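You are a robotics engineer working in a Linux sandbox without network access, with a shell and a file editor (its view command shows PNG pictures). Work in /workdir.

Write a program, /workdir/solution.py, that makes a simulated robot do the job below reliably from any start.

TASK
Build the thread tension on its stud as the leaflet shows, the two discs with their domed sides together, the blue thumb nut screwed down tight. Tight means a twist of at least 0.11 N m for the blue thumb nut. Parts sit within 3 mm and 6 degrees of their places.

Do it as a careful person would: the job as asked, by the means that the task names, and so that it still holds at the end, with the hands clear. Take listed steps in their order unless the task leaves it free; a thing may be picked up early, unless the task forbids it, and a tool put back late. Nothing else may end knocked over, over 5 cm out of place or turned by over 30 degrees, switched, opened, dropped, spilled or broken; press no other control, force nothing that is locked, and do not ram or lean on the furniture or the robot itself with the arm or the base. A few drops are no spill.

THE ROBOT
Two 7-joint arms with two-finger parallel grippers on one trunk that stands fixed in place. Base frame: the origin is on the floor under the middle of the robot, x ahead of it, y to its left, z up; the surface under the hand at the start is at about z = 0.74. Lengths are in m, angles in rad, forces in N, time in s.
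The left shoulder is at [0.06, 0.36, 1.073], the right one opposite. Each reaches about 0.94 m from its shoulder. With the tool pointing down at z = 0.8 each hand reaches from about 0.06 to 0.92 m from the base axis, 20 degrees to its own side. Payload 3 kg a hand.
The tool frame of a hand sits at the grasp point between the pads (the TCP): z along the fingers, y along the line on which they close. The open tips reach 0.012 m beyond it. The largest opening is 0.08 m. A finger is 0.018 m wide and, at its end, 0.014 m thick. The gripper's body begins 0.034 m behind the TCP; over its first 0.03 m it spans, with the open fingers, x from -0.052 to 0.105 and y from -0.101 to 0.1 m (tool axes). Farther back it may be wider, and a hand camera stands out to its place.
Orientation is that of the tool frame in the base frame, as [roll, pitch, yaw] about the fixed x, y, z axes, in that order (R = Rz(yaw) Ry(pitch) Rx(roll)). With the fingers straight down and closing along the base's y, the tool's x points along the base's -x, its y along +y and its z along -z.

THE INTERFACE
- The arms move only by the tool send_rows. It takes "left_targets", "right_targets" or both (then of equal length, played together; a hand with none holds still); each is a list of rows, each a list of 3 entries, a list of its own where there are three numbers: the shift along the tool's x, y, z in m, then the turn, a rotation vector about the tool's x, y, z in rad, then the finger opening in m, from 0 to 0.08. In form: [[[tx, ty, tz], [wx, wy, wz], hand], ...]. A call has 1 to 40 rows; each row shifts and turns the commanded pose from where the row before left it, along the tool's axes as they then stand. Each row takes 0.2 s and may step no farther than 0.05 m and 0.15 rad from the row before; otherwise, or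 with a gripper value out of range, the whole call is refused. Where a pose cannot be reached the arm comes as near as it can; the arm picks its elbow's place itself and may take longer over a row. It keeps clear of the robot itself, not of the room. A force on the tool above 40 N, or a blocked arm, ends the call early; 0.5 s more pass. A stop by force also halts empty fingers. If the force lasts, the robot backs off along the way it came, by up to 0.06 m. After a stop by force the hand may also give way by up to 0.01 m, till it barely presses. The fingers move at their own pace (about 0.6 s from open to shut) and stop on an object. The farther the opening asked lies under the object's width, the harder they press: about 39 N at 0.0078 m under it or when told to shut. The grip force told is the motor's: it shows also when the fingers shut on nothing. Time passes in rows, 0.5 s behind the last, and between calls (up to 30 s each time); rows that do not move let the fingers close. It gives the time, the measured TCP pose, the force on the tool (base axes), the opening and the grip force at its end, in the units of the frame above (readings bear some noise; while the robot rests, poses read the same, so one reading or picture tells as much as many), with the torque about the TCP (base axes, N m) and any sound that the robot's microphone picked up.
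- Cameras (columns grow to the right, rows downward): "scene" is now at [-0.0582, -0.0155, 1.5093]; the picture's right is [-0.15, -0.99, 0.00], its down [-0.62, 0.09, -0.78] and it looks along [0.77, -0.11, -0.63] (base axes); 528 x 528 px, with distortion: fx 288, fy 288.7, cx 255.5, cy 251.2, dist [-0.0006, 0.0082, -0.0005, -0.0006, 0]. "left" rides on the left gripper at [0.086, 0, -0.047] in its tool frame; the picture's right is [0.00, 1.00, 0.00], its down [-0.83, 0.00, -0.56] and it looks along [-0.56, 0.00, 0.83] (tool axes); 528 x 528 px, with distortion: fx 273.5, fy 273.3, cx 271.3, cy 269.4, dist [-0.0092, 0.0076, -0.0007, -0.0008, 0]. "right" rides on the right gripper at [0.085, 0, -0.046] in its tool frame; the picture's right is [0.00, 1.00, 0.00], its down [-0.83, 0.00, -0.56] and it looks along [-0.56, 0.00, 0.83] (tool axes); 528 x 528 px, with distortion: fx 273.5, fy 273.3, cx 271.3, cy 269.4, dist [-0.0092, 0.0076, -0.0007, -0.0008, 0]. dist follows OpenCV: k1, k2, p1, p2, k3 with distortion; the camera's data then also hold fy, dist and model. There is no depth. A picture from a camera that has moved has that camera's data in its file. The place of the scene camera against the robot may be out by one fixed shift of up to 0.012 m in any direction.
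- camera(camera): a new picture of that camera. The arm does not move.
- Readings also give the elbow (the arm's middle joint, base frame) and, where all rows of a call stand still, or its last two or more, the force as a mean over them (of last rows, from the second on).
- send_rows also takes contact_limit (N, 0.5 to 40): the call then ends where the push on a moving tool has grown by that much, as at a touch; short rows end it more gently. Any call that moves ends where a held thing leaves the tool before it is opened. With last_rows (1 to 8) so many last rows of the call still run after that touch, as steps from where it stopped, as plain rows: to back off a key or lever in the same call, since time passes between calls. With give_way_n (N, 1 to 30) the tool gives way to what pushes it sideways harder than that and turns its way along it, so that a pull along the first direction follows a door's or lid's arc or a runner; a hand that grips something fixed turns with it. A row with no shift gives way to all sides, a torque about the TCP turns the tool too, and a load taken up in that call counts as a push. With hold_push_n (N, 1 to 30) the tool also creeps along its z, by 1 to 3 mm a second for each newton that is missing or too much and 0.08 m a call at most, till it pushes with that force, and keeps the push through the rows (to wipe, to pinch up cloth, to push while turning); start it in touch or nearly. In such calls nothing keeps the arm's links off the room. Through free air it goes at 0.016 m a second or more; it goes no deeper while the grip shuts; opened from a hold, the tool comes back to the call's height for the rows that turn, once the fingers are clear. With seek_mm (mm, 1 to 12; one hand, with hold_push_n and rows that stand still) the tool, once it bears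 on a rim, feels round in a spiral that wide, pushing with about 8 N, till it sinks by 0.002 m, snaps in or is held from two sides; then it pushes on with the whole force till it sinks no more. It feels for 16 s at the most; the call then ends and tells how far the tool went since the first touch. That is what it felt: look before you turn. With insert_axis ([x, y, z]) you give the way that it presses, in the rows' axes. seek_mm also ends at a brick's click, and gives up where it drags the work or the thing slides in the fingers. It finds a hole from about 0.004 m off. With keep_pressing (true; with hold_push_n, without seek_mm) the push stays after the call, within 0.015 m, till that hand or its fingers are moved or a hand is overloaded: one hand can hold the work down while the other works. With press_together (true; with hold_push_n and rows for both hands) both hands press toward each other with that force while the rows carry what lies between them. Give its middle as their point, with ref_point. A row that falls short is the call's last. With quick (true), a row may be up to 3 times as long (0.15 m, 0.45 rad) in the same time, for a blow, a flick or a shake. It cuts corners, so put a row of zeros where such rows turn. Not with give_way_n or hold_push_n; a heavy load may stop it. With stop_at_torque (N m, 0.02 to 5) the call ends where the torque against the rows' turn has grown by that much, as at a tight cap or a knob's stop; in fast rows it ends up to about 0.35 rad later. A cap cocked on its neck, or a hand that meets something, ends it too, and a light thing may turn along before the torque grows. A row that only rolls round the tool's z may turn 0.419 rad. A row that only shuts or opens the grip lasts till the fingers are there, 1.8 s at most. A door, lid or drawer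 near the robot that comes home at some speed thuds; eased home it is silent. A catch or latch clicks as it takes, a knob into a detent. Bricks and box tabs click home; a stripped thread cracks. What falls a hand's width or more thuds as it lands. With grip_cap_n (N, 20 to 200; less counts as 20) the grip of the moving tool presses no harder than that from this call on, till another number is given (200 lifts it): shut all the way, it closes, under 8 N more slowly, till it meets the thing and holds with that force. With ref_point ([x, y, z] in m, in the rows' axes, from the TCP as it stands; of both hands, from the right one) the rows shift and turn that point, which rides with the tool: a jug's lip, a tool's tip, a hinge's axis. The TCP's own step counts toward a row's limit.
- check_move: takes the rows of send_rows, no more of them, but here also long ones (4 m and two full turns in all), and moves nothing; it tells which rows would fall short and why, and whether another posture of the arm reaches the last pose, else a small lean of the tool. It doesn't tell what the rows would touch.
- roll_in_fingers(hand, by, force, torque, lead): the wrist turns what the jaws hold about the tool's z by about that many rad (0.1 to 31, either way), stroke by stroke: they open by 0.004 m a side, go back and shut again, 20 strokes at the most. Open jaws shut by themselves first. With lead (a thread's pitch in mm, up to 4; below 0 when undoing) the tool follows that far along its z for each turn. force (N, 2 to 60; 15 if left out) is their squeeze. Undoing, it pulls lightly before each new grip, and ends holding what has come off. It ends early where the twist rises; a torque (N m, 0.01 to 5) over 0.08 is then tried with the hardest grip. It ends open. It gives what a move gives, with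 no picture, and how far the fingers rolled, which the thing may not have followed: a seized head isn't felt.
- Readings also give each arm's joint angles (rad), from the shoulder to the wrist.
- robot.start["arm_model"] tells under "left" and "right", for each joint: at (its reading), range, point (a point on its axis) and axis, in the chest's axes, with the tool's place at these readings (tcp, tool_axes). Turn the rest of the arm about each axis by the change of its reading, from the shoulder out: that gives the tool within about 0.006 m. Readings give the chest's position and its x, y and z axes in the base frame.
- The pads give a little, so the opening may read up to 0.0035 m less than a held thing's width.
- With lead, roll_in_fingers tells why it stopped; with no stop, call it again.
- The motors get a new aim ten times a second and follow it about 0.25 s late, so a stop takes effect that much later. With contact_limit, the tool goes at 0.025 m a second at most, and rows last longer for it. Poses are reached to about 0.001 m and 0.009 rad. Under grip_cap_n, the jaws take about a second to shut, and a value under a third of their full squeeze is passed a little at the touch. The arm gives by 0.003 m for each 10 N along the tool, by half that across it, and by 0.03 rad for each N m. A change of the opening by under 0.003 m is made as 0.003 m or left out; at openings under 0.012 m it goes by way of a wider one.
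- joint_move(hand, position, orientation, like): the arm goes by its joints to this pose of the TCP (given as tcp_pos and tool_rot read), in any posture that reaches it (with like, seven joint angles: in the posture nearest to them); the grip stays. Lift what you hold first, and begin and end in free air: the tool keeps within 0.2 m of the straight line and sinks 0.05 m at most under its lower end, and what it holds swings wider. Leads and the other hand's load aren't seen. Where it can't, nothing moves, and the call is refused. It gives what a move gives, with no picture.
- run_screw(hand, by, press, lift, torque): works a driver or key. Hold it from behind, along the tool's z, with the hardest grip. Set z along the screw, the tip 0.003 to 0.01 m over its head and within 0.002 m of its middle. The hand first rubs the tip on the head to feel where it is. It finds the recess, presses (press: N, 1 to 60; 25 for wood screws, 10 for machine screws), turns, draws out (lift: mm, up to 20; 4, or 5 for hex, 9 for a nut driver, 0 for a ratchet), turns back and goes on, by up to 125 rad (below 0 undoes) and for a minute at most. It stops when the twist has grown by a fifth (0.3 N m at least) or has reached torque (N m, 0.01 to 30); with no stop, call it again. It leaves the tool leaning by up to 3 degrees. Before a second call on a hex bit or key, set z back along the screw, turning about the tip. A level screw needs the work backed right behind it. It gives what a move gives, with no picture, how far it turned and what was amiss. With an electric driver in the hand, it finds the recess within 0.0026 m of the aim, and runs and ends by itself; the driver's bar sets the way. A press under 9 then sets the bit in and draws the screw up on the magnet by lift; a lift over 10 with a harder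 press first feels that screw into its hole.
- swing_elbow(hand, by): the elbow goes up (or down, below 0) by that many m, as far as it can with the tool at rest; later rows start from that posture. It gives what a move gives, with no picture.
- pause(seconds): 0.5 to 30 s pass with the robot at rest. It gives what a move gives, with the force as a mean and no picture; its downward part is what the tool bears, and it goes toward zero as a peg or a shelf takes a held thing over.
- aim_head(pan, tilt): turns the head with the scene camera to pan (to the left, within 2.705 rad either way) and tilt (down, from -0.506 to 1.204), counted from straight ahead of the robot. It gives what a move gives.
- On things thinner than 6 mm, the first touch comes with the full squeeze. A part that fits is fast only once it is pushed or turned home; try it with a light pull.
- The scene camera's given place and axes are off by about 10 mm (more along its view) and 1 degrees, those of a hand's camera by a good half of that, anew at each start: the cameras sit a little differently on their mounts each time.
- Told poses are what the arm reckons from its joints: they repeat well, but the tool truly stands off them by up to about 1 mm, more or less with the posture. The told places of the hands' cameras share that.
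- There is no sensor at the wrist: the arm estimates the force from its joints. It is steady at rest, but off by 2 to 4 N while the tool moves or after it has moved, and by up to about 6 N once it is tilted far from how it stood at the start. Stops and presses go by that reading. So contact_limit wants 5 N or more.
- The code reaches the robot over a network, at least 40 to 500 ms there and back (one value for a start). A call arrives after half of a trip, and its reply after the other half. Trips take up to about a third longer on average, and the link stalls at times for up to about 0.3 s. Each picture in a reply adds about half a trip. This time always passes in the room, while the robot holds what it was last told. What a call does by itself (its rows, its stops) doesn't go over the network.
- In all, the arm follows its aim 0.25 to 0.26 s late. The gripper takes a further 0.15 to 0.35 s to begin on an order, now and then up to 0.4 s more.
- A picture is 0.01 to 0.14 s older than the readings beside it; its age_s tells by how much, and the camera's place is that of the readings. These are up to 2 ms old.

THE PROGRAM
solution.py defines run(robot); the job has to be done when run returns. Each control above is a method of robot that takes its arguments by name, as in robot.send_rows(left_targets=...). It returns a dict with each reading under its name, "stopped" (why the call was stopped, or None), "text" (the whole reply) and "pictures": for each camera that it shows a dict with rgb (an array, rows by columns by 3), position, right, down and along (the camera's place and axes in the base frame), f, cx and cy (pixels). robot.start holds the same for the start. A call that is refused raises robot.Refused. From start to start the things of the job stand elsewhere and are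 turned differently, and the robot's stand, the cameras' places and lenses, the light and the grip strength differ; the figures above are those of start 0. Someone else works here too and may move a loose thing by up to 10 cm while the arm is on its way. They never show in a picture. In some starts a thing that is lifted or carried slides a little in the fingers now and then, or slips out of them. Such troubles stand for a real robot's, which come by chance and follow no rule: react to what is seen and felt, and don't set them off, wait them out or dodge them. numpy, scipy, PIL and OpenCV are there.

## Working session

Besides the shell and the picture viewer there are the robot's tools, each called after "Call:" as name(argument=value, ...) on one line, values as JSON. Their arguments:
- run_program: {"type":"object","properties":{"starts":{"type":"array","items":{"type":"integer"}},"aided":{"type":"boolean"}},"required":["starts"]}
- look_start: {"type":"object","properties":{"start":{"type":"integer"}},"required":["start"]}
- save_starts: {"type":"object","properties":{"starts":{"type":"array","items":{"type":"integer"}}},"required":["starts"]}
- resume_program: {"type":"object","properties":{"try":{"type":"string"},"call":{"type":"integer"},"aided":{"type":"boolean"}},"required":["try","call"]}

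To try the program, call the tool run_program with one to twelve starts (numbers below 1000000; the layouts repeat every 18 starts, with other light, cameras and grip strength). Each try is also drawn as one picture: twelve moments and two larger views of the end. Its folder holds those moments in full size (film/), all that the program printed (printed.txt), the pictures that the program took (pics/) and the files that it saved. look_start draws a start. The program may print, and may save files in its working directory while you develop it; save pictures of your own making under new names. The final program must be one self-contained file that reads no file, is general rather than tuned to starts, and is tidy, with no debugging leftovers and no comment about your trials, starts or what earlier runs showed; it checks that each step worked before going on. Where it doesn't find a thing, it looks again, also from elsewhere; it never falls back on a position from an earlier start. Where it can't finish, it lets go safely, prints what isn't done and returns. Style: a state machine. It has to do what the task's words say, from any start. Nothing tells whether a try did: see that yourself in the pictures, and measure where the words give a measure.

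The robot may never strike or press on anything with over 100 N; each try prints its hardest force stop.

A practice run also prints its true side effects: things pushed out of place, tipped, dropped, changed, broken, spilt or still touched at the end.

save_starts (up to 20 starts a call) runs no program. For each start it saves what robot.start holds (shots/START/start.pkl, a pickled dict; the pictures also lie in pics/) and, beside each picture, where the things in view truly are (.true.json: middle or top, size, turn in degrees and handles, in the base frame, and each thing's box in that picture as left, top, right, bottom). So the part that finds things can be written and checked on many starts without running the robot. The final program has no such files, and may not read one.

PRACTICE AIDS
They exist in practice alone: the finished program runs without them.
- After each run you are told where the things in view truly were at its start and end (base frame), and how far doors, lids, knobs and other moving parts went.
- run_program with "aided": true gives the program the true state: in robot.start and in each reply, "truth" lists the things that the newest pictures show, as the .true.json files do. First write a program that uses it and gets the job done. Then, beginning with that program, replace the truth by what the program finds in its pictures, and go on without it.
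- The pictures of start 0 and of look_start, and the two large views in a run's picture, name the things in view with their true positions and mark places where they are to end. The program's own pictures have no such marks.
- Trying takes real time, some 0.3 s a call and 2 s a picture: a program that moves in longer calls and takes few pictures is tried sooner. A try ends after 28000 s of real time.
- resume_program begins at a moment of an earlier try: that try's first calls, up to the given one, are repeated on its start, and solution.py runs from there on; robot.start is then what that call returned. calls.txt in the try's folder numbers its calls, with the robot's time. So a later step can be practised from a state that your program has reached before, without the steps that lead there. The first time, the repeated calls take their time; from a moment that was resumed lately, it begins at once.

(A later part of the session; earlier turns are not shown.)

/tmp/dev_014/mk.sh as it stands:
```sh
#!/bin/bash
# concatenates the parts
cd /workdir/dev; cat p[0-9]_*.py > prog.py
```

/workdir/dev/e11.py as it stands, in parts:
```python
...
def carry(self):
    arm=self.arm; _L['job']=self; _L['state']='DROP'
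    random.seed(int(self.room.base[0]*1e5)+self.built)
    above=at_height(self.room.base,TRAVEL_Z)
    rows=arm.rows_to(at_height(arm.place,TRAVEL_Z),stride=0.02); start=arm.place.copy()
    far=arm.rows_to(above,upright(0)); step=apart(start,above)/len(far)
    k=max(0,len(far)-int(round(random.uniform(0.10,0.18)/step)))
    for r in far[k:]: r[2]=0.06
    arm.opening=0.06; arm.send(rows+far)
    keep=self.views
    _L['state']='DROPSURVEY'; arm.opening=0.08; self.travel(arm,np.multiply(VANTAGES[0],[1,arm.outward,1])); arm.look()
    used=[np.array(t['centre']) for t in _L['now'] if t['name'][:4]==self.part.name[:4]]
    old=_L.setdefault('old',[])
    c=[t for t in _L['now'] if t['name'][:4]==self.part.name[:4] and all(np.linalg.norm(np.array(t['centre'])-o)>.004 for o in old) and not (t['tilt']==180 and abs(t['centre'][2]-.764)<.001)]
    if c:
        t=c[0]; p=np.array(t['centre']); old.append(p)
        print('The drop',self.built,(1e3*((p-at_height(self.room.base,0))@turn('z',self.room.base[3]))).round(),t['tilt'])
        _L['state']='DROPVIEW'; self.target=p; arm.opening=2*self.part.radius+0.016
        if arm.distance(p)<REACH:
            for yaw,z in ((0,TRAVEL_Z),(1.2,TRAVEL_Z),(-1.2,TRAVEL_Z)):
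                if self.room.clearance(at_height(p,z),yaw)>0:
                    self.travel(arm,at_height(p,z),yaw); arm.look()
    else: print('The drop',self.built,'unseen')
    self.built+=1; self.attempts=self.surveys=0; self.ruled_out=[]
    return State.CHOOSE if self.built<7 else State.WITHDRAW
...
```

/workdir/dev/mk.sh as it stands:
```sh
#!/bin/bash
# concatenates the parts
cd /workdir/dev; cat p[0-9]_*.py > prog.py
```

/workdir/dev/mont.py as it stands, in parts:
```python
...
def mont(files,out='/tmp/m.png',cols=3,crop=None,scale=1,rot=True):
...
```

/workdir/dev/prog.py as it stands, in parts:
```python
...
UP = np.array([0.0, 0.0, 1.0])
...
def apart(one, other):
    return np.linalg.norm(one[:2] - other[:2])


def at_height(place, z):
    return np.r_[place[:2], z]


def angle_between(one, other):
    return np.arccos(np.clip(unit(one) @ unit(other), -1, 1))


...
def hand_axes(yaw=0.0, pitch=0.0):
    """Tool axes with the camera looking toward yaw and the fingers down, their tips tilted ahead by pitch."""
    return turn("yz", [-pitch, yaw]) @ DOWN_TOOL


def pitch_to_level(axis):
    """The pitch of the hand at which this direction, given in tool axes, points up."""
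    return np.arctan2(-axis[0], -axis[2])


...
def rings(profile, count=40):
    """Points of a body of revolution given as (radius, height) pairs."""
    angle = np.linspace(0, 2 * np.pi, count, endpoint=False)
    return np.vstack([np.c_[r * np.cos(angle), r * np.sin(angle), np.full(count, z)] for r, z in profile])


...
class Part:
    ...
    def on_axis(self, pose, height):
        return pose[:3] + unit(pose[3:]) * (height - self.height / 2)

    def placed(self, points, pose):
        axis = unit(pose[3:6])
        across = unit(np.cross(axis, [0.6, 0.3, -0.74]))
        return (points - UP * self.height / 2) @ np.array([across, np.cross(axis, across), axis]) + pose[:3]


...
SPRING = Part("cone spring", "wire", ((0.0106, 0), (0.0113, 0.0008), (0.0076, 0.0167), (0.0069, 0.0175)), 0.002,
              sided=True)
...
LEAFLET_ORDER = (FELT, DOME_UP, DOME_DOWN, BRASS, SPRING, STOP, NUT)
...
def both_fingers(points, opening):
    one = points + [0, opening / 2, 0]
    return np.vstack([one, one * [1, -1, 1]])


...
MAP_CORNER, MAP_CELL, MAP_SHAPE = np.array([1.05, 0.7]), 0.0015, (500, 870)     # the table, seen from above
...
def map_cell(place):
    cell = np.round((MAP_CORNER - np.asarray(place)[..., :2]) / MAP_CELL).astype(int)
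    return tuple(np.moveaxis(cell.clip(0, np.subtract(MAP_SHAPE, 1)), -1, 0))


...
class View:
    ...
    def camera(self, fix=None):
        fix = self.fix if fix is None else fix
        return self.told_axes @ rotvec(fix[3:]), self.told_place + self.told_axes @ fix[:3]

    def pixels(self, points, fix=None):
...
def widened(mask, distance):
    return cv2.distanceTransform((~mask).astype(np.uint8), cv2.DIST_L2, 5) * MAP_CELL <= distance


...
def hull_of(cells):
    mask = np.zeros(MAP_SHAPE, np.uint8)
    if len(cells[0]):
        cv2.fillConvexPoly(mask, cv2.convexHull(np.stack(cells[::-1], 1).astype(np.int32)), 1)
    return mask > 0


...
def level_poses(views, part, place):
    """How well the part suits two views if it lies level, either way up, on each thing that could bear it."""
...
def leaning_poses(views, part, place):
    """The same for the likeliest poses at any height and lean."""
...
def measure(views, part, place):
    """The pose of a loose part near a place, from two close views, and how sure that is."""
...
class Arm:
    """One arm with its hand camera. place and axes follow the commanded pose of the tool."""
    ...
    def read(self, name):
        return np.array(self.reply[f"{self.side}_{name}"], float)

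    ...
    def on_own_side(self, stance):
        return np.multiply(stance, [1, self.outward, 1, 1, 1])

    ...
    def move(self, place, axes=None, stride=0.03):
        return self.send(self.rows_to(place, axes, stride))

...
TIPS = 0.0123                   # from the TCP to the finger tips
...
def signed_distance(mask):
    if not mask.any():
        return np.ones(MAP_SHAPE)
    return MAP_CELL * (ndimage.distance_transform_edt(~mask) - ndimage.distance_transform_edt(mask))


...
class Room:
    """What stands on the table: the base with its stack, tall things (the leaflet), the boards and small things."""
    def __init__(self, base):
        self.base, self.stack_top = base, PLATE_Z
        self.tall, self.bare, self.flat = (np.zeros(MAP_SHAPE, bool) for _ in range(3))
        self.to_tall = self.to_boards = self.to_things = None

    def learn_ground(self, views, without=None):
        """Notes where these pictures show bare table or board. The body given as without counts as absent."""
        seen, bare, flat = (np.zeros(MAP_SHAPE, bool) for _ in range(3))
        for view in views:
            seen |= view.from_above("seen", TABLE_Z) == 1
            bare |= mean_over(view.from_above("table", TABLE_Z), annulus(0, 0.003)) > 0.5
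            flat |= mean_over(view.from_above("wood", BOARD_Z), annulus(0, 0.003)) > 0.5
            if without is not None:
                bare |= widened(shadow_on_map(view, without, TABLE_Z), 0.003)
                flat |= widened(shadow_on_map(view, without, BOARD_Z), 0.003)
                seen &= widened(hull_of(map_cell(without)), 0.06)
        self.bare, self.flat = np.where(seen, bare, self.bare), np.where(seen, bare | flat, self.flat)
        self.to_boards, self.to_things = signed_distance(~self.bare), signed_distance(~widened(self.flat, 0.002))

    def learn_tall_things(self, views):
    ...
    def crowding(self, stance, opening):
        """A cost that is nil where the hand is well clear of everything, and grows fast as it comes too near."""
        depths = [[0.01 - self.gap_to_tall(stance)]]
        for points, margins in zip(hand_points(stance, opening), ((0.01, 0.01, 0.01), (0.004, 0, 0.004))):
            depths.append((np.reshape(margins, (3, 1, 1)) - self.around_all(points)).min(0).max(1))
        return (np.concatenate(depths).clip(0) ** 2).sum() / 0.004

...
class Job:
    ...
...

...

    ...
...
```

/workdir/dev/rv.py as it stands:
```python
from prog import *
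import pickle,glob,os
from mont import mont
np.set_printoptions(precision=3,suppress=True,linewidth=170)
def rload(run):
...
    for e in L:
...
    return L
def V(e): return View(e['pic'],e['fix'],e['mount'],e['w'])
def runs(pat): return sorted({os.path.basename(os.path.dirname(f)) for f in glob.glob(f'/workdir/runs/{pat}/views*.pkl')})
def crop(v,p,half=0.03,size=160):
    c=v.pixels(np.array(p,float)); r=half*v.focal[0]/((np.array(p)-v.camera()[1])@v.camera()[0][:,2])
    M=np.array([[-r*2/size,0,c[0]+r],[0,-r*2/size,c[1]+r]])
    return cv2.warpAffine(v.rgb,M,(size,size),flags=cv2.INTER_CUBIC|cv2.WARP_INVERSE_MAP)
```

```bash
        """Stances that lead from start to end: round tall things, and over low ones."""
        def line(one, other):
            count = max(np.linalg.norm(other[:3] - one[:3]) / stride, np.linalg.norm(other[3:] - one[3:]) / 0.13)
            return np.linspace(one, other, int(count) + 2)
        way = line(start, end)
        gaps = [self.gap_to_tall(stance) for stance in way]
        if min(gaps) < min(gaps[0], gaps[-1], 0.007) - 0.002:
            corners = [np.r_[min(start[0], end[0]) - 0.1, stance[1:]] for stance in (start, end)]
            way = np.vstack([line(start, corners[0]), line(*corners), line(corners[1], end)])
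        heights = [self.safe_height(stance, opening) for stance in way]
        way[:, 2] = np.maximum(heights, ndimage.maximum_filter1d(np.minimum(heights, LOOK_Z), 3))
        return np.vstack([way, end])

    def free_spot(self, arms):
        """A bare place on the table that these arms reach, near the base."""
        places = map_points(TABLE_Z)[::5, ::5].reshape(-1, 3)
        from_base = np.linalg.norm(places[:, :2] - self.base[:2], axis=1)
        merit = np.minimum(self.to_boards[map_cell(places)], 0.07) - 0.02 * from_base
        merit += np.minimum(self.to_tall[map_cell(places)] - 0.14, 0) + np.minimum(from_base - 0.14, 0)
        for arm in arms:
            merit += 2 * np.minimum(0.75 - np.linalg.norm(places[:, :2] - arm.shoulder[:2], axis=1), 0)
        return places[merit.argmax()]


# ---------------------------------------------------------------- choosing stances

YAWS = np.radians(np.arange(-127.5, 128, 7.5))
PITCHES = np.radians([-45, -35, -24, -12, 0, 12, 24])    # beyond these the gripper or its camera meets the table
HOLD = 0.006                    # from the TCP to the girth of a part in the fingers


def discomfort(room, arm, stance, opening):
    """The cost of a stance for its nearness to things and to the arm's limits."""
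    return room.crowding(stance, opening) + max(0, arm.strain(stance) + 0.006) ** 2 / 0.004 + 0.002 * abs(stance[3])


def stance_to_look(room, arm, place, earlier):
    """A stance from which the hand's camera has a free sight of a place, other than that of the earlier views."""
    def stance_for(yaw, pitch):
        tool_z = hand_axes(yaw, pitch)[:, 2]
        return np.r_[place + tool_z * (LOOK_Z - place[2]) / tool_z[2], yaw, pitch]

    def cost(stance):
        camera = stance[:3] + hand_axes(*stance[3:]) @ arm.mount[1]
        sight = np.minimum(room.gap_to_base(np.linspace(place, camera, 30)[:12]), 0.02).mean()
        novelty = min([0.5] + [angle_between(camera - place, view.camera()[1] - place) for view in earlier])
        return discomfort(room, arm, stance, arm.opening) + 0.04 * stance[4] - sight - 0.03 * novelty
    return min((stance_for(yaw, pitch) for yaw in YAWS for pitch in PITCHES[PITCHES >= 0]), key=cost)


def stance_to_grasp(room, arm, part, pose, shunned):
    """A stance in which the fingers stand on either side of a part's girth, square to its axis."""
    axis = pose[3:] if pose[5] > -0.6 else -pose[3:]
    underside = part.placed(rings(part.profile), pose)[:, 2].min()
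    floor = max([TABLE_Z] + [level for level in (BOARD_Z, PLATE_Z) if level < underside + 0.004])

    def option(yaw, pitch, shift):
        axes = hand_axes(yaw, pitch)
        place = part.on_axis(pose, part.girth) - axes @ [shift, 0, HOLD]
        kept_back = max(0, floor - place[2] - (FINGER_POINTS @ axes[2]).min()) / np.cos(pitch)
        stance = np.r_[place - axes[:, 2] * kept_back - UP * min(kept_back, 0.0006), yaw, pitch]
        levelling = pitch_to_level(axis @ axes)
        return stance, (discomfort(room, arm, stance, arm.opening)
                        + 0.15 * (axis @ axes[:, 1]) ** 2 + 0.5 * abs(shift)
                        + 8 * max(0, HOLD + kept_back + 0.0018 - TIPS)
                        + 0.015 * abs(levelling) + 0.08 * abs(levelling - np.clip(levelling, PITCHES[0], PITCHES[-1]))
                        + 0.03 * sum(abs(np.sin(yaw - other)) < 0.3 for other in shunned))
    return min((option(yaw, pitch, shift) for yaw in YAWS for pitch in PITCHES for shift in (0, -0.004, 0.004)),
               key=lambda entry: entry[1])[0]


def stance_to_place(room, arm, point, place, pitch):
    """A stance of this pitch that brings a point of the tool to a place."""
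    return min((np.r_[place - hand_axes(yaw, pitch) @ point, yaw, pitch] for yaw in YAWS),
               key=lambda stance: discomfort(room, arm, stance, arm.width))


def stroke_at(room, place):
    """The yaws between which an upright hand can turn to and fro at this place."""
    yaws = np.arange(-1.6, 1.61, 0.05)
    gaps = np.array([room.gap_to_tall(np.r_[place, yaw, 0]) for yaw in yaws])
    best = np.argmax(np.minimum(gaps, 0.02) - 0.002 * np.abs(yaws))
    spans, _ = ndimage.label((gaps > min(0, gaps[best] - 0.012)) & (np.abs(yaws - yaws[best]) < 0.99))
    free = yaws[spans == spans[best]]
    return max(free[-1], yaws[best] + 0.25), min(free[0], yaws[best] - 0.25)
EOF
cat > p5_job.py <<'EOF'


# ---------------------------------------------------------------- the job

VANTAGES = ((0.55, 0.21, 1.08, 0, 0), (0.46, 0.34, 1.06, 0, 0), (0.64, 0.16, 1.05, 0, 0), (0.42, 0.16, 1.0, 0, 0))
PARKED = (0.38, 0.48, 1.0, 0, 0)
BEFORE_MEETING = (0.46, 0.2, 0.98, -np.pi / 4, 0)
GRIP_N = 30
HOVER = 0.005                   # from the stud's tip up to the part while it is aligned
NUDGES = 0.001 * np.array([(0.2, 0), (0.8, 0), (-0.4, 0), (0.5, 0.6), (0.5, -0.6), (1.4, 0), (-1, 0), (0, 1), (0, -1)])
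TIGHT = 0.2                     # N m; the task asks for 0.11 at least
MOST_SURVEYS, MOST_ATTEMPTS = 8, 30     # for one part


class State(Enum):
    SURVEY = auto()
    INSPECT = auto()
    CHOOSE = auto()
    MEASURE = auto()
    GRASP = auto()
    CHECK_HOLD = auto()
    TURN_OVER = auto()
    LAY_DOWN = auto()
    CARRY = auto()
    ALIGN = auto()
    THREAD = auto()
    SCREW = auto()
    WITHDRAW = auto()
    DONE = auto()


class Job:
    """The state machine. Each state is the method of its name, and returns the next one."""

    def __init__(self, robot):
        self.robot = robot
        self.arms = [Arm(robot, side) for side in ("left", "right")]
        self.arm = self.arms[0]     # the one at work
        self.room = None
        self.built = 0              # how many parts of the leaflet's order are in place
        self.survey_views = []
        self.emptied = []           # places in those pictures that parts have since been taken from
        self.target = None          # where the wanted part is thought to lie; once it is measured, its pose
        self.held = None            # its pose in tool axes while it is in the hand
        self.held_squarely = False
        self.looks = self.misses = 0        # over the stud
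        self.tight = False
        self.begin_part()

    def begin_part(self):
        self.leads = []             # places where it may lie, each with a score
        self.ruled_out = []
        self.shunned = []           # yaws at which a grasp has failed
        self.stud_views = []
        self.surveys = self.attempts = 0

    def run(self):
        state = State.SURVEY
        while state is not State.DONE:
            try:
                state = getattr(self, state.name.lower())()
            except self.robot.Refused as refusal:
                state = self.after_refusal(state, refusal)

    # ---- helpers

    @property
    def part(self):
        return LEAFLET_ORDER[self.built]

    @property
    def other_arm(self):
        return self.arms[self.arm is self.arms[0]]

    @property
    def open_width(self):
        return 2 * self.part.radius + 0.011

    def holding(self):
        return abs(self.arm.width - 2 * self.part.radius + 0.0015) < (0.006 if self.part is SPRING else 0.003)

    def on_peg(self, pose):
        return pose[5] ** 2 > 0.95 and abs(pose[2] - self.part.height / 2 - PEG_Z) < 0.004

    def travel(self, arm, stance):
        stride = 0.035 if self.held is None else 0.02
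        way = self.room.route(arm.stance, stance, max(arm.width, arm.opening), stride) if self.room else [stance]
        return arm.send([row for step in way for row in arm.rows_to(step[:3], hand_axes(*step[3:]))])

    def park(self, arm):
        if np.linalg.norm(arm.stance - arm.on_own_side(PARKED)) > 0.05:
            self.travel(arm, arm.on_own_side(PARKED))

    def take_arm_for(self, place):
        """Sets the arm to work that reaches both this place and the stud, or else the one nearer to the place."""
        def rank(arm):
            here, there = (arm.strain(np.r_[where, 0, 0]) for where in (place, at_height(self.room.base, TIP_Z)))
            return max(here, there) - 0.03 * (arm is self.arm) if max(here, there) < 0 else 1 + here
        self.arm = min(self.arms, key=rank)
        self.park(self.other_arm)

    def look_at(self, place, earlier=()):
        self.travel(self.arm, stance_to_look(self.room, self.arm, place[:3], earlier))
        return self.arm.look()

    def note_sightings(self, views):
        found = [sighting for view in views for sighting in sightings(view, self.part, self.room.base)]
        self.leads += found
        return [place for place, _ in found]

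    def out_of_attempts(self):
        self.attempts += 1
        if self.attempts > MOST_ATTEMPTS:
            print(f"Cannot get the {self.part.name} into its place.")
        return self.attempts > MOST_ATTEMPTS

    def let_go(self):
        self.arm.grip(self.open_width)
        self.held = None

    def after_loss(self):
        print(f"The {self.part.name} has left the fingers; looking for it.")
        self.let_go()
        self.leads, self.ruled_out, self.stud_views = [], [], []
        return State.SURVEY

    def after_refusal(self, state, refusal):
        print("The robot refused a call:", refusal)
        for arm in self.arms:
            arm.take_told_pose()
        if self.held is not None and state not in (State.LAY_DOWN, State.WITHDRAW):
            return State.LAY_DOWN
        return State.DONE if state is State.WITHDRAW else State.WITHDRAW

    # ---- states

    def survey(self):
        """Both hands look over the table, each time from somewhere else."""
        if self.surveys == MOST_SURVEYS:
            print(f"Cannot find the {self.part.name if self.room else 'stud'}.")
            return State.WITHDRAW
        vantage, self.surveys = VANTAGES[self.surveys % len(VANTAGES)], self.surveys + 1
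        self.survey_views, self.leads, self.ruled_out, self.emptied = [], [], [], []
        for arm in (self.arm, self.other_arm):
            self.travel(arm, arm.on_own_side(vantage))
            arm.grip(0.08)
            view = arm.look()
            if arm.fix_support < 0.6:
                arm.fix, arm.fix_support = calibrate_on_pads(view)
                view.fix = arm.fix
            self.survey_views.append(view)
        if self.room is None:
            base, sureness = max(map(find_base, self.survey_views), key=lambda found: found[1])
            if sureness < 0.5:
                return State.SURVEY
            self.room = Room(base)
        self.room.learn_ground(self.survey_views)
        self.room.learn_tall_things(self.survey_views)
        self.note_sightings(self.survey_views)
        self.take_arm_for(at_height(self.room.base, TIP_Z))
        return State.INSPECT

    def inspect(self):
        """Looks at the stud from close by: does the part sit on it where the leaflet shows it, or lie near it?"""
        part, room = self.part, self.room
        view = self.look_at(at_height(room.base, room.stack_top), self.stud_views)
        top = room.stack_top + part.height
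        stack = rings(((DOME_UP.radius, PLATE_Z), (DOME_UP.radius, min(top, PLATE_Z + 0.017)), (NUT.radius, top)))
        hidden = view.hand_mask | view.covered_by([stack + at_height(room.base, 0)], 3)
        base, _, sureness = find_stud(view, room.base, min(top, TIP_Z - 0.002), hidden)
        if sureness > 0.6:
            room.base = np.r_[base[:2], PLATE_Z, base[3]]
        pose, sureness = locate(view, part, part.lying(base, room.stack_top + base[2] - PLATE_Z), 0.006)
        off = apart(pose, base) if sureness > 0.35 else np.inf
        if part is NUT and off < 0.007 and not (self.tight and off < 0.0025):
            return State.SCREW
        if off > 0.0025:
            if self.attempts or self.surveys > 1:
                self.stud_views.append(view)
                self.note_sightings([view])
                self.leads += [(place, score / 2) for place, score in sightings_by_shape(view, part, room.base)]
            return State.CHOOSE
        print(f"The {part.name} is in place.")
        self.built, room.stack_top = self.built + 1, top
        if part is NUT:
            return State.WITHDRAW
        self.begin_part()
        self.note_sightings(self.survey_views)
        return State.CHOOSE

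    def choose(self):
        """Takes the likeliest place of the wanted part that has not been looked at yet."""
        leads = [(place, score) for place, score in self.leads
                 if all(apart(place, other) > 0.022 for other in self.ruled_out + self.emptied)]
        if not leads:
            return State.SURVEY
        self.target, self.shunned = max(leads, key=lambda lead: lead[1])[0], []
        return State.MEASURE

    def measure(self):
        """Looks at that place from two sides, and measures how the part lies there."""
        if self.out_of_attempts():
            return State.WITHDRAW
        part, lead = self.part, self.target[:3]
        self.take_arm_for(lead)
        self.arm.opening = self.open_width
        views = [self.look_at(lead)]
        near = [place for place in self.note_sightings(views) if apart(place, lead) < 0.035]
        place = min(near, key=lambda place: apart(place, lead), default=lead)
        views.append(self.look_at(place, views))
        pose, sureness = measure(views, part, place)
        other_disc = part.colour == "steel" and pose[5] < 0 and self.on_peg(pose) and self.surveys < 3
        if sureness < 0.45 or other_disc or self.room.gap_to_base(pose[None, :3])[0] < -0.001:
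            self.ruled_out.append(lead)
            return State.CHOOSE
        self.room.learn_ground(views, without=part.placed(rings(part.profile, 12), pose))
        self.emptied.append(lead)
        self.target = pose
        return State.GRASP

    def grasp(self):
        """Sets the open fingers round the part, looks once more, shuts them and lifts."""
        part, arm, pose = self.part, self.arm, self.target
        stance = stance_to_grasp(self.room, arm, part, pose, self.shunned)
        tool_z = hand_axes(*stance[3:])[:, 2]
        way_out = tool_z / tool_z[2] * max(0.025, CARRY_Z - stance[2])
        self.shunned.append(stance[3])
        self.travel(arm, stance + np.r_[way_out, 0, 0])
        arm.feel(stance[:3], touch=6)
        if np.linalg.norm(arm.place - stance[:3]) > 0.003:
            arm.move(arm.place + way_out, stride=0.01)
            return State.MEASURE

        seen, sureness = locate(arm.look(), part, pose, 0.004)
        if sureness > 0.5:      # the base may hide the part from here
            pose, stance = seen, stance + np.r_[seen[:2] - pose[:2], 0, 0, 0]
        if apart(stance, arm.place) > 0.0007:
            arm.feel(at_height(stance, arm.place[2]))
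        arm.grip(0, grip_cap_n=GRIP_N)
        if not self.holding():
            self.let_go()
            arm.move(arm.place + way_out, stride=0.01)
            return State.MEASURE
        self.held = np.r_[(pose[:3] - arm.place) @ arm.axes, pose[3:] @ arm.axes] * [1, 0, 1, 1, 0, 1]
        self.held_squarely = abs(pose[5]) > np.cos(0.4 if part is SPRING else 0.1)
        self.emptied.append(pose)
        arm.move(arm.place + (UP * way_out[2] if self.on_peg(pose) else way_out), stride=0.008)
        return State.CHECK_HOLD

    def check_hold(self):
        """Looks at what is in the fingers, and decides whether it can go on the stud as it is held."""
        part, arm = self.part, self.arm
        if not self.holding():
            return self.after_loss()
        view = arm.look()
        self.held, _ = find_in_hand(view, part, self.held)
        if shows_other_side([view], part, view.pose_from_tool(self.held), 0.0011):
            self.held, self.held_squarely = flipped(self.held), False
        if abs(pitch_to_level(self.held[3:])) > 2.3:
            return State.TURN_OVER
        reaches_stud = arm.strain(np.r_[self.room.base[:2], TIP_Z, 0, 0]) < 0.003
        return State.CARRY if self.held_squarely and reaches_stud else State.LAY_DOWN

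    def turn_over(self):
        """Passes a part that is upside down to the other hand, face to face, which turns it over."""
        giver, taker = self.arm, self.other_arm
        meeting = np.multiply(BEFORE_MEETING[:3], [1, 0, 1])
        girth = self.part.on_axis(self.held, self.part.girth)
        for arm, point, pitch in ((giver, girth, pitch_to_level(-self.held[3:])), (taker, [0, 0, 0.05], 0)):
            self.travel(arm, arm.on_own_side(BEFORE_MEETING))
        taker.grip(self.open_width)
        for arm, point, pitch in ((giver, girth, pitch_to_level(-self.held[3:])), (taker, [0, 0, 0.05], 0)):
            axes = turn("x", -arm.outward * np.pi / 2) @ hand_axes(BEFORE_MEETING[3], pitch)
            if self.holding():
                arm.send(arm.rows_to(arm.place, axes) + arm.rows_to(meeting - axes @ point, stride=0.02))
        if self.holding() and taker.feel(meeting - taker.axes[:, 2] * HOLD):
            taker.grip(0, grip_cap_n=GRIP_N)
            if abs(taker.width - giver.width) < 0.004:
                giver.grip(self.open_width)
                self.arm, self.held = taker, np.r_[0, 0, HOLD + self.part.girth - self.part.height / 2, -UP]
            else:
                taker.grip(self.open_width)
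        for arm in (self.other_arm, self.arm):
            stance = arm.on_own_side(BEFORE_MEETING)
            arm.move(arm.place - arm.axes[:, 2] * 0.03, stride=0.008)
            arm.move(stance[:3], stride=0.02)
            arm.move(stance[:3], hand_axes(*stance[3:]))
        self.park(self.other_arm)
        return State.LAY_DOWN

    def lay_down(self):
        """Stands the held part on the bare table, as upright as the hand can, where either hand can take it afresh."""
        part, arm = self.part, self.arm
        pitch = np.clip(pitch_to_level(self.held[3:]), PITCHES[0], PITCHES[-1])
        lowest = (np.vstack([FINGER_POINTS, part.placed(rings(part.profile), self.held)]) @ hand_axes(0, pitch)[2]).min()
        spot = self.room.free_spot(self.arms)
        stance = stance_to_place(self.room, arm, np.zeros(3), spot + UP * (0.0005 - lowest), pitch)
        if self.holding():
            self.travel(arm, np.r_[stance[:2], CARRY_Z, stance[3:]])
        if not self.holding():
            return self.after_loss()
        arm.feel(at_height(arm.place, stance[2]), touch=6)
        self.let_go()
        self.target, self.shunned = part.lying(arm.place, TABLE_Z), []
        return State.MEASURE

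    def carry(self):
        """Takes the held part over the stud, level."""
        underside = self.part.on_axis(self.held, 0)
        pitch = pitch_to_level(self.held[3:])
        stance = stance_to_place(self.room, self.arm, underside, at_height(self.room.base, self.release_z), pitch)
        self.travel(self.arm, stance + np.r_[UP * (TIP_Z + 0.022 - self.release_z), 0, 0])
        self.looks = self.misses = 0
        return State.ALIGN

    @property
    def release_z(self):
        """How low the part's underside is taken on the stud; the gripper's body keeps the hand from going lower."""
        return max(TIP_Z - 0.025, self.room.stack_top + (0.002 if self.part is NUT else 0.005))

    def align(self):
        """Measures the part's hole and the stud's tip in one picture, and brings the one over the other."""
        part, arm, room = self.part, self.arm, self.room
        if not self.holding():
            return self.after_loss()
        view = arm.look()
        self.looks += 1
        self.held, _ = find_in_hand(view, part, self.held)
        pose, pitch = view.pose_from_tool(self.held), pitch_to_level(self.held[3:])
        if abs(pitch - arm.stance[4]) > 0.3 or apart(pose, room.base) > 0.015:
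            return State.LAY_DOWN
        hidden = view.hand_mask | view.covered_by([part.placed(rings(part.profile), pose)], 3)
        _, self.tip, _ = find_stud(view, room.base, room.stack_top, hidden)
        aim = self.tip + hand_axes(arm.stance[3]) @ np.r_[NUDGES[self.misses], -HOVER]
        miss = aim - part.on_axis(pose, 0)
        leaning = abs(pitch - arm.stance[4]) > 0.05
        if np.linalg.norm(miss[:2]) < 0.0004 and abs(miss[2]) < 0.002 and not leaning or self.looks > 4:
            return State.THREAD
        axes = hand_axes(arm.stance[3], pitch if leaning else arm.stance[4])
        arm.feel(aim - axes @ part.on_axis(self.held, 0), axes)
        return State.ALIGN

    def thread(self):
        """Lowers the part onto the stud and lets it slide home; where it meets the tip, backs off for a new try."""
        part, arm = self.part, self.arm
        below_tcp = arm.axes[2] @ part.on_axis(self.held, 0)
        arm.feel(at_height(arm.place, self.release_z - below_tcp))
        if self.holding() and TIP_Z - arm.place[2] - below_tcp < (0.0025 if part is NUT else 0.006):
            arm.move(at_height(arm.place, TIP_Z + HOVER - below_tcp))
            self.looks, self.misses = 0, self.misses + 1
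            return State.ALIGN if self.misses < len(NUDGES) else State.LAY_DOWN
        self.let_go()
        self.stud_views = []
        return State.INSPECT

    def screw(self):
        """Turns the nut down, in strokes that keep the hand clear of the leaflet, till it is tight twice running."""
        if self.out_of_attempts():
            return State.WITHDRAW
        arm, room = self.arm, self.room
        place = at_height(room.base, room.stack_top + NUT.girth + 0.009)
        first, last = stroke_at(room, place)
        arm.opening = self.open_width
        self.travel(arm, np.r_[place[:2], LOOK_Z, first, 0])
        if not arm.feel(place):
            return State.INSPECT
        turned, tight_strokes = 0.0, 0
        while tight_strokes < 2 and turned < 9 * 2 * np.pi:
            arm.send(arm.row_to_open(self.open_width) + arm.rows_to(place, hand_axes(first), swing=0.4), grip_cap_n=200)
            tight_strokes = tight_strokes + 1 if arm.roll(first - last, TIGHT) else 0
            turned += first - last
        self.tight, self.stud_views = tight_strokes == 2, []
        return State.INSPECT

    def withdraw(self):
        """Takes both hands clear and tells what is left undone."""
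        if self.built < len(LEAFLET_ORDER):
            print("Not done:", "; ".join(part.name for part in LEAFLET_ORDER[self.built:]))
        self.park(self.arm)
        self.park(self.other_arm)
        return State.DONE


def run(robot):
    Job(robot).run()
EOF
cat > tail_dev.py <<'EOF'


# ================= development tail
import pickle as _pk, time as _tm
np.set_printoptions(precision=4, suppress=True, linewidth=200)
_L = {'views': [], 'truth': {}, 't': 0, 'n': 0}
def _mm(v): return '[' + ' '.join(f'{x*1e3:.1f}' for x in v[:3]) + ''.join(f' {x:.2f}' for x in v[3:]) + ']'
class _Robot:
    def __init__(s, r): s._r = r; s.start = r.start; s.Refused = r.Refused; s.n = 0
    def __getattr__(s, k):
        f = getattr(s._r, k)
        def g(**kw):
            r = f(**kw); s.n += 1; _L['n'] = s.n; _L['t'] = r.get('time', _L['t'])
            if r.get('stopped') or r.get('sound'):
                h = 'left' if 'left_targets' in kw or kw.get('hand') == 'left' else 'right'
                print(f"    #{s.n} t{_L['t']} STOP {(r['stopped'] or '').split(';')[0][:150]} | {r.get('sound','')} z={r.get(h+'_tcp_pos')} w={r.get(h+'_width')}")
            for t in r.get('truth', []) or []:
                if k == 'camera': _L.setdefault('now', []).append(t)
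            return r
        return g
_look = Arm.look
def look(s):
    _L['now'] = []; v = _look(s); j = _L['job']
    _L['views'].append(dict(state=_L['state'], built=j.built, h=s.side, n=_L['n'], fix=s.fix, mount=s.mount, w=v.opening, truth=_L['now'], held=j.held, base=j.room and j.room.base, target=j.target,
        pic=dict(rgb=cv2.imencode('.png', v.rgb)[1], position=v.told_place, right=v.told_axes[:, 0], down=v.told_axes[:, 1], along=v.told_axes[:, 2], f=v.focal[0], fy=v.focal[1], cx=v.centre[0], cy=v.centre[1], dist=v.dist)))
    tr = [(t['centre'], t['tilt']) for t in _L['now'] if j.built < 7 and t['name'][:4] == j.part.name[:4]]
    print(f"  view{len(_L['views'])-1} #{_L['n']} {s.side} {_mm(s.stance)} w{v.opening} truth{tr}")
    return v
Arm.look = look
_send = Arm.send
def send(s, rows, **k):
    want = s.place.copy(); ok = _send(s, rows, **k)
    if not ok and not s.reply['stopped']: print('    SHORT', s.side, _mm(want), _mm(s.stance), s.read('joint angles'))
    return ok
Arm.send = send
def _wrap(name, fmt):
    f = globals()[name]
    def g(*a, **k):
        t = _tm.process_time(); r = f(*a, **k); print('     ', name, fmt(r), f'({_tm.process_time()-t:.1f}s)'); return r
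    globals()[name] = g
for _n in ('locate', 'find_in_hand', 'measure'): _wrap(_n, lambda r: f'{_mm(r[0])} {r[1]:.2f}')
for _n in ('sightings', 'sightings_by_shape'): _wrap(_n, lambda r: ' '.join(f'{_mm(p)}{s:.2f}' for p, s in r))
for _n in ('stance_to_grasp', 'stance_to_place'): _wrap(_n, _mm)
_wrap('find_stud', lambda r: f'{_mm(r[0])} {_mm(r[1])} {r[2]:.2f}')
_wrap('hole_rise', lambda r: f'{r*1e3:.1f}')
_wrap('stroke_at', lambda r: f'{r[0]:.2f} {r[1]:.2f}')
_wrap('calibrate_on_pads', lambda r: f'{r[0]} {r[1]:.2f}')
#HOOK
for _s in State:
    if _s is not State.DONE:
        def _mk(_s, f):
            def g(s):
                _L['job'] = s; _L['state'] = _s.name; _L.setdefault('seq', []).append(_s.name)
                print(f"{_s.name} t{_L['t']} #{_L.get('n')} built{s.built}", '' if s.target is None else _mm(s.target), '' if s.held is None else _mm(s.held)); return f(s)
            return g
        setattr(Job, _s.name.lower(), _mk(_s, getattr(Job, _s.name.lower())))
_run = run
def run(robot):
    import io, contextlib, traceback
    buf = io.StringIO()
    try:
        with contextlib.redirect_stdout(buf): _run(_Robot(robot))
    finally:
        open('log.txt', 'w').write(buf.getvalue())
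        for k in range(0, len(_L['views']), 80): _pk.dump(_L['views'][k:k+80], open(f'views{k//80}.pkl', 'wb'))
        print('\n'.join(l for l in buf.getvalue().splitlines() if l[:3] in ('The', 'Not', 'Can') and 'is in place' not in l), 'built', _L['job'].built,
              ' '.join(f"{n[:4]}{_L['seq'].count(n)}" for n in ('SURVEY', 'MEASURE', 'GRASP', 'LAY_DOWN', 'TURN_OVER', 'THREAD', 'SCREW')))
EOF
python3 - <<'EOF'
s=open('rv.py').read()
s=s.replace("def rload(run): return pickle.load(open(f'/workdir/runs/{run}/views.pkl','rb'))","""def rload(run):
    L=[e for f in sorted(glob.glob(f'/workdir/runs/{run}/views*.pkl')) for e in pickle.load(open(f,'rb'))]
    for e in L:
        if e['pic']['rgb'].ndim<3: e['pic']['rgb']=cv2.imdecode(e['pic']['rgb'],1)
    return L""").replace("sorted(os.path.basename(os.path.dirname(f)) for f in glob.glob(f'/workdir/runs/{pat}/views.pkl'))","sorted({os.path.basename(os.path.dirname(f)) for f in glob.glob(f'/workdir/runs/{pat}/views*.pkl')})")
open('rv.py','w').write(s)
EOF
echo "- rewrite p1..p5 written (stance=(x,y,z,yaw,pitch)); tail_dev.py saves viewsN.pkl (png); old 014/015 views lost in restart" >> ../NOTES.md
./mk.sh; cat prog.py tail_dev.py > ../solution.py; wc -l prog.py; python3 -c "import prog"; cat data.py; cat t_clear.py
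```

```text
1303 prog.py
from prog import *
import pickle,json,glob,os
np.set_printoptions(precision=2,suppress=True,linewidth=170)
NAMES={('red felt washer',0):FELT,('tension disc',0):DOME_UP,('tension disc',180):DOME_DOWN,('brass release washer',0):BRASS,('cone spring',0):SPRING,('black stop washer',0):STOP,('blue thumb nut',0):NUT}
def mount_of(d,h):
    v=View(d['pictures'][h]); Rt=Rotation.from_euler('xyz',d[h+'_tool_rot']).as_matrix(); return Rt.T@v.told_axes, Rt.T@(v.told_place-d[h+'_tcp_pos'])
def build():
    out=[]; layouts={}
    for s in range(18):
        tr={}
        for f in glob.glob(f'../shots/{s}/pics/*.true.json'):
            for t in json.load(open(f))['things']: tr[(t['name'],t['tilt'])]=t
        layouts[s]=tr
    def add(s,start,entries):
        cal={}
        for h in('left','right'):
            m=mount_of(start,h); v=View(start['pictures'][h],mount=m); cal[h]=(calibrate_on_pads(v)[0],m)
            out.append(dict(s=s,tag='start',h=h,pic=start['pictures'][h],fix=cal[h][0],mount=m,w=0.08))
        for tag,h,r,last in entries:
            out.append(dict(s=s,tag=tag,h=h,pic=r['pictures'][h],fix=cal[h][0],mount=cal[h][1],w=last[h+'_width']))
    for s in range(18):
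        f=f'../runs/005_start{s}/log.pkl'
        add(s,pickle.load(open(f'../shots/{s}/start.pkl','rb')),pickle.load(open(f,'rb')) if os.path.exists(f) else [])
    for f in sorted(glob.glob('../runs/01[01]_start*/log.pkl')):
        s=int(f.split('start')[1].split('/')[0]); st,L,tr=pickle.load(open(f,'rb')); add(s,st,L)
        for k,t in tr.items(): layouts[s%18].setdefault(k,t)
    pickle.dump((out,layouts),open('/tmp/data.pkl','wb'))
def load():
    if not os.path.exists('/tmp/data.pkl'): build()
    return pickle.load(open('/tmp/data.pkl','rb'))
def view(e): return View(e['pic'],e['fix'],e['mount'],e['w'])
def truth(layouts,s): return {NAMES[k]:np.array(t['centre'])-[0,0,NAMES[k].height/2] for k,t in layouts[s%18].items() if k in NAMES}
if __name__=='__main__':
    build(); D,lay=load(); print(len(D),[len(truth(lay,s)) for s in range(18)])
from data import *
D,lay=load(); best=pickle.load(open('/tmp/bases.pkl','rb'))
print([ (t['size'],t['tilt']) for s in range(18) for k,t in lay[s].items() if k[0]=='leaflet'][:2])
def sd(mask): return MAP_CELL*(ndimage.distance_transform_edt(~mask)-ndimage.distance_transform_edt(mask))
F,Lf=np.meshgrid(np.linspace(-.105,.052,12),np.linspace(-.101,.101,15)); BODY=np.c_[F.ravel(),Lf.ravel()]
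ims=[]
for s in range(18):
    base=best[s]; tall=np.zeros(MAP_SHAPE,bool)
    for e in D:
        if e['s']%18==s and not e['tag'].startswith('c:'):
            v=view(e); m=large_things(v,base,TABLE_Z)
            if e['tag']=='start':
                m[230:]=0
            tall|=m
    T=sd(tall); out=[]
    lf=[t for k,t in lay[s].items() if k[0]=='leaflet']
    if lf:
        c=np.array(lf[0]['centre'][:2]); n=np.array([np.cos(np.radians(lf[0]['yaw']-90)),np.sin(np.radians(lf[0]['yaw']-90))])
        d=next((k for k in np.arange(0,.2,.001) if not tall[map_cell(c+n*k)]),None)
    else: d=None
    for p,c in list(truth(lay,s).items())+[(None,base[:3])]:
        r=[]
        for yaw in np.radians(np.arange(-70,71,5)):
            R2=turn('z',yaw)[:2,:2]; g=T[map_cell(BODY@R2.T+c[:2])].min()
            q=(base[:2]-c[:2])@R2; gs=max(q[0]-.052,-.105-q[0],abs(q[1])-.101)-.003 if p else 1
            r.append((min(g,gs,.015)-.0001*abs(yaw),yaw,g,gs))
        b=max(r)
        if b[0]<.0149: out.append(f"{p.name[:6]+p.name[-2:] if p else 'STUD'}:{np.degrees(b[1]):.0f}/{b[2]*1e3:.0f}/{b[3]*1e3:.0f}")
    print(s,d and round(d,3),*out)
    im=np.dstack([tall*120]*3).astype(np.uint8)
    for c in list(truth(lay,s).values())+[base]: cv2.circle(im,tuple(int(k) for k in map_cell(c)[::-1]),9,(0,255,0),-1)
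    ims.append(im)
from mont import mont
mont(ims,'/tmp/m.png',4,scale=.4,rot=False)
```

```bash
cd /workdir/dev; python3 - <<'EOF'
s=open('p5_job.py').read()
s=s.replace("_, self.tip, _ = find_stud","_, tip, _ = find_stud").replace("aim = self.tip +","aim = tip +")
s=s.replace('''        for arm, point, pitch in ((giver, girth, pitch_to_level(-self.held[3:])), (taker, [0, 0, 0.05], 0)):
            self.travel(arm, arm.on_own_side(BEFORE_MEETING))''','''        for arm in (giver, taker):
            self.travel(arm, arm.on_own_side(BEFORE_MEETING))''')
open('p5_job.py','w').write(s)
EOF
./mk.sh; cat prog.py tail_dev.py > ../solution.py
cat > t_plan.py <<'EOF'
from rv import *
import time
from multiprocessing import Pool
def fake(e,opening):
    a=Arm.__new__(Arm); a.side=e['h']; a.outward=1 if e['h']=='left' else -1; a.shoulder=np.array([.06,.36*a.outward,1.073]); a.mount=e['mount']; a.opening=opening; a.reply={e['h']+'_width':opening-.011}; return a
def one(r):
    L=rload(r); room=Room(L[3]['base']); sv=[V(e) for e in L[:2]]; room.learn_ground(sv); room.learn_tall_things(sv); out=[]; ims=[]
    out.append(f"{r} stroke {np.round(stroke_at(room,at_height(room.base,.832)),2)}")
    for b in range(7):
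        part=LEAFLET_ORDER[b]
        E=[e for e in L if e['state']=='DROPVIEW' and e['built']==b]
        if len(E)<2: continue
        vs=sorted([V(e) for e in E],key=lambda v:-apart(v.camera()[1],room.base))[:2]; p=E[0]['target']; arm=fake(E[0],2*part.radius+.011)
        t0=time.time(); s1=stance_to_look(room,arm,p,[]); t1=time.time()
        pose,s=measure(vs,part,p); room.learn_ground(vs,without=part.placed(rings(part.profile,12),pose)); t2=time.time()
        st=stance_to_grasp(room,arm,part,pose,[]); t3=time.time()
        g=(part.on_axis(pose,part.girth)-st[:3])@hand_axes(*st[3:])
        v=vs[0]; v.rgb=v.rgb.copy(); F=both_fingers(np.array([[-.009,0,TIPS],[.009,0,TIPS],[.009,.014,TIPS],[-.009,.014,TIPS]]),arm.opening)@hand_axes(*st[3:]).T+st[:3]
        for f in np.split(F,2): cv2.polylines(v.rgb,[v.pixels(f).round().astype(np.int32)],True,(0,255,0),1)
        im=crop(v,p,.05,160).copy(); cv2.putText(im,f"{r[-2:]}.{b} p{np.degrees(st[4]):.0f} c{room.crowding(st,arm.opening)*1e3:.0f} x{g[0]*1e3:.0f}",(2,12),0,.42,(255,255,0)); ims.append(im)
    out.append(f"times {t1-t0:.1f} {t2-t1:.1f} {t3-t2:.1f}")
    return ' '.join(out),ims
if __name__=='__main__':
    R=Pool(2).map(one,runs('017_*'))
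    for t,_ in R: print(t)
    mont([i for _,ims in R for i in ims],cols=10,rot=False)
EOF
OMP_NUM_THREADS=1 python3 t_plan.py
```

```text
017_start38 stroke [ 0.75 -0.5 ] times 0.1 0.3 0.4
017_start40 stroke [ 0.6  -0.75] times 0.1 0.3 0.5
017_start41 stroke [ 0.95 -0.95] times 0.1 1.3 0.5
017_start43 stroke [ 0.95 -0.95] times 0.1 0.9 0.5
017_start45 stroke [ 0.95 -0.45] times 0.1 1.5 0.5
017_start47 stroke [ 0.2 -0.6] times 0.1 1.5 0.5
017_start48 stroke [ 0.95 -0.95] times 0.1 0.6 0.4
017_start49 stroke [ 0.45 -0.2 ] times 0.1 0.4 0.4
```

View /tmp/m.png

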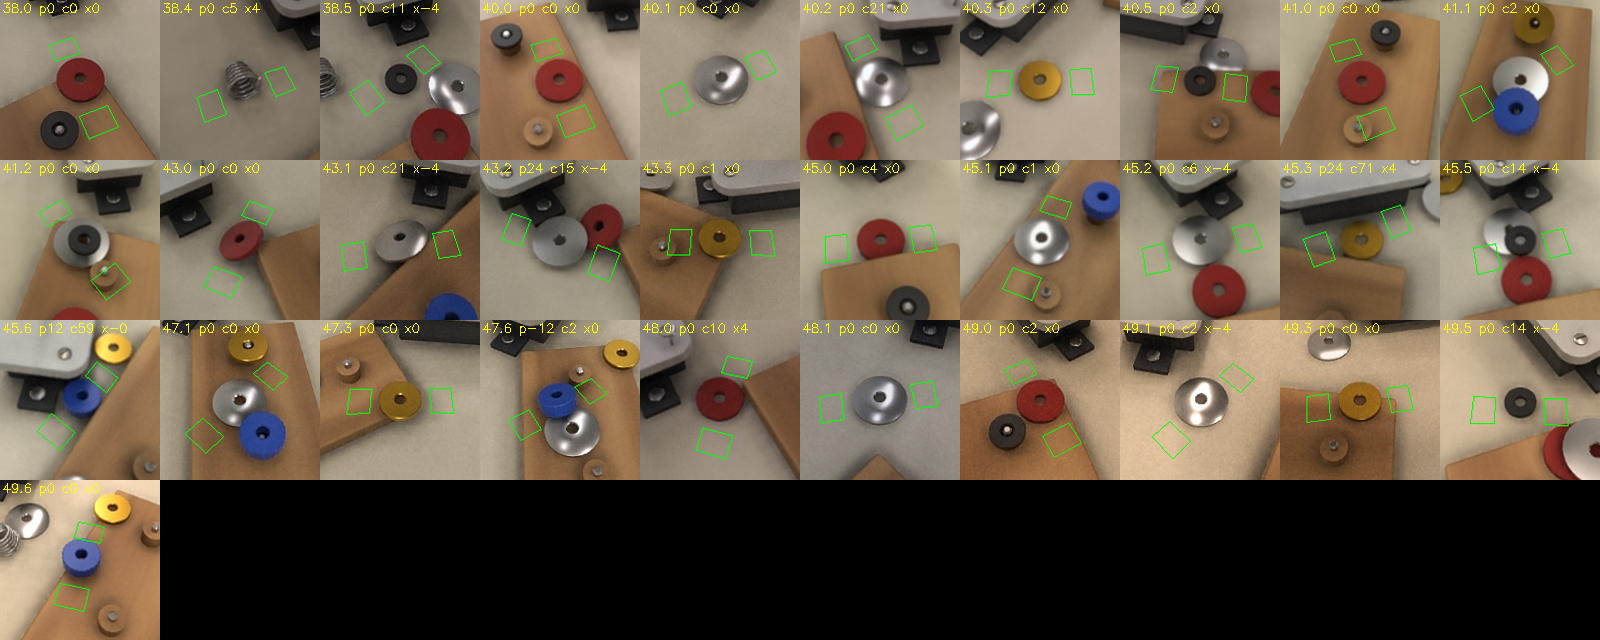

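```bash
cd /workdir/dev; python3 - <<'EOF'
s=open('p4_room.py').read()
s=s.replace("self.tall, self.bare, self.flat = (np.zeros(MAP_SHAPE, bool) for _ in range(3))","self.tall, self.bare, self.flat, self.pegs = (np.zeros(MAP_SHAPE, bool) for _ in range(4))")
s=s.replace("""        self.to_boards, self.to_things = signed_distance(~self.bare), signed_distance(~widened(self.flat, 0.002))
""","""        self.to_boards = signed_distance(~self.bare)
        self.to_things = signed_distance(~widened(self.flat, 0.002) | self.pegs)

    def learn_peg(self, place):
        \"\"\"An empty peg has the colour of its board, so it is known only by the part that was on it.\"\"\"
        self.pegs |= hull_of(map_cell(rings([(0.008, 0)]) + place[:3]))
""")
open('p4_room.py','w').write(s)
s=open('p5_job.py').read()
s=s.replace("""        arm.move(arm.place + (UP * way_out[2] if self.on_peg(pose) else way_out), stride=0.008)
""","""        if self.on_peg(pose):
            self.room.learn_peg(pose)
            way_out = UP * way_out[2]
        arm.move(arm.place + way_out, stride=0.008)
""")
open('p5_job.py','w').write(s)
EOF
./mk.sh; cat prog.py tail_dev.py > ../solution.py
cat > t_spring.py <<'EOF'
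from rv import *
import itertools
for r in runs('017_*'):
    L=rload(r); E=[e for e in L if e['state']=='DROPVIEW' and e['built']==4]
    if len(E)<2: continue
    p=E[0]['target']; t=[t for t in E[0]['truth'] if t['name'][:4]=='cone']
    for a,b in itertools.permutations(range(len(E)),2):
        vs=[V(E[a]),V(E[b])]
        l=max(level_poses(vs,SPRING,p),key=lambda e:e[1]); k=max(leaning_poses(vs,SPRING,p),key=lambda e:e[1])
        print(r[-2:],a,b,t and t[0]['tilt'],'level %d %.2f'%(l[0][5],l[1]),'lean %.0f %.2f'%(np.degrees(angle_between(k[0][3:],UP)),k[1]))
EOF
OMP_NUM_THREADS=1 python3 t_spring.py
```

```text
38 0 1 104 level 1 0.52 lean 96 0.72
38 0 2 104 level 1 0.51 lean 97 0.67
38 1 0 104 level -1 0.53 lean 28 0.72
38 1 2 104 level 1 0.51 lean 108 0.67
38 2 0 104 level 1 0.54 lean 97 0.66
38 2 1 104 level 1 0.61 lean 97 0.66
```

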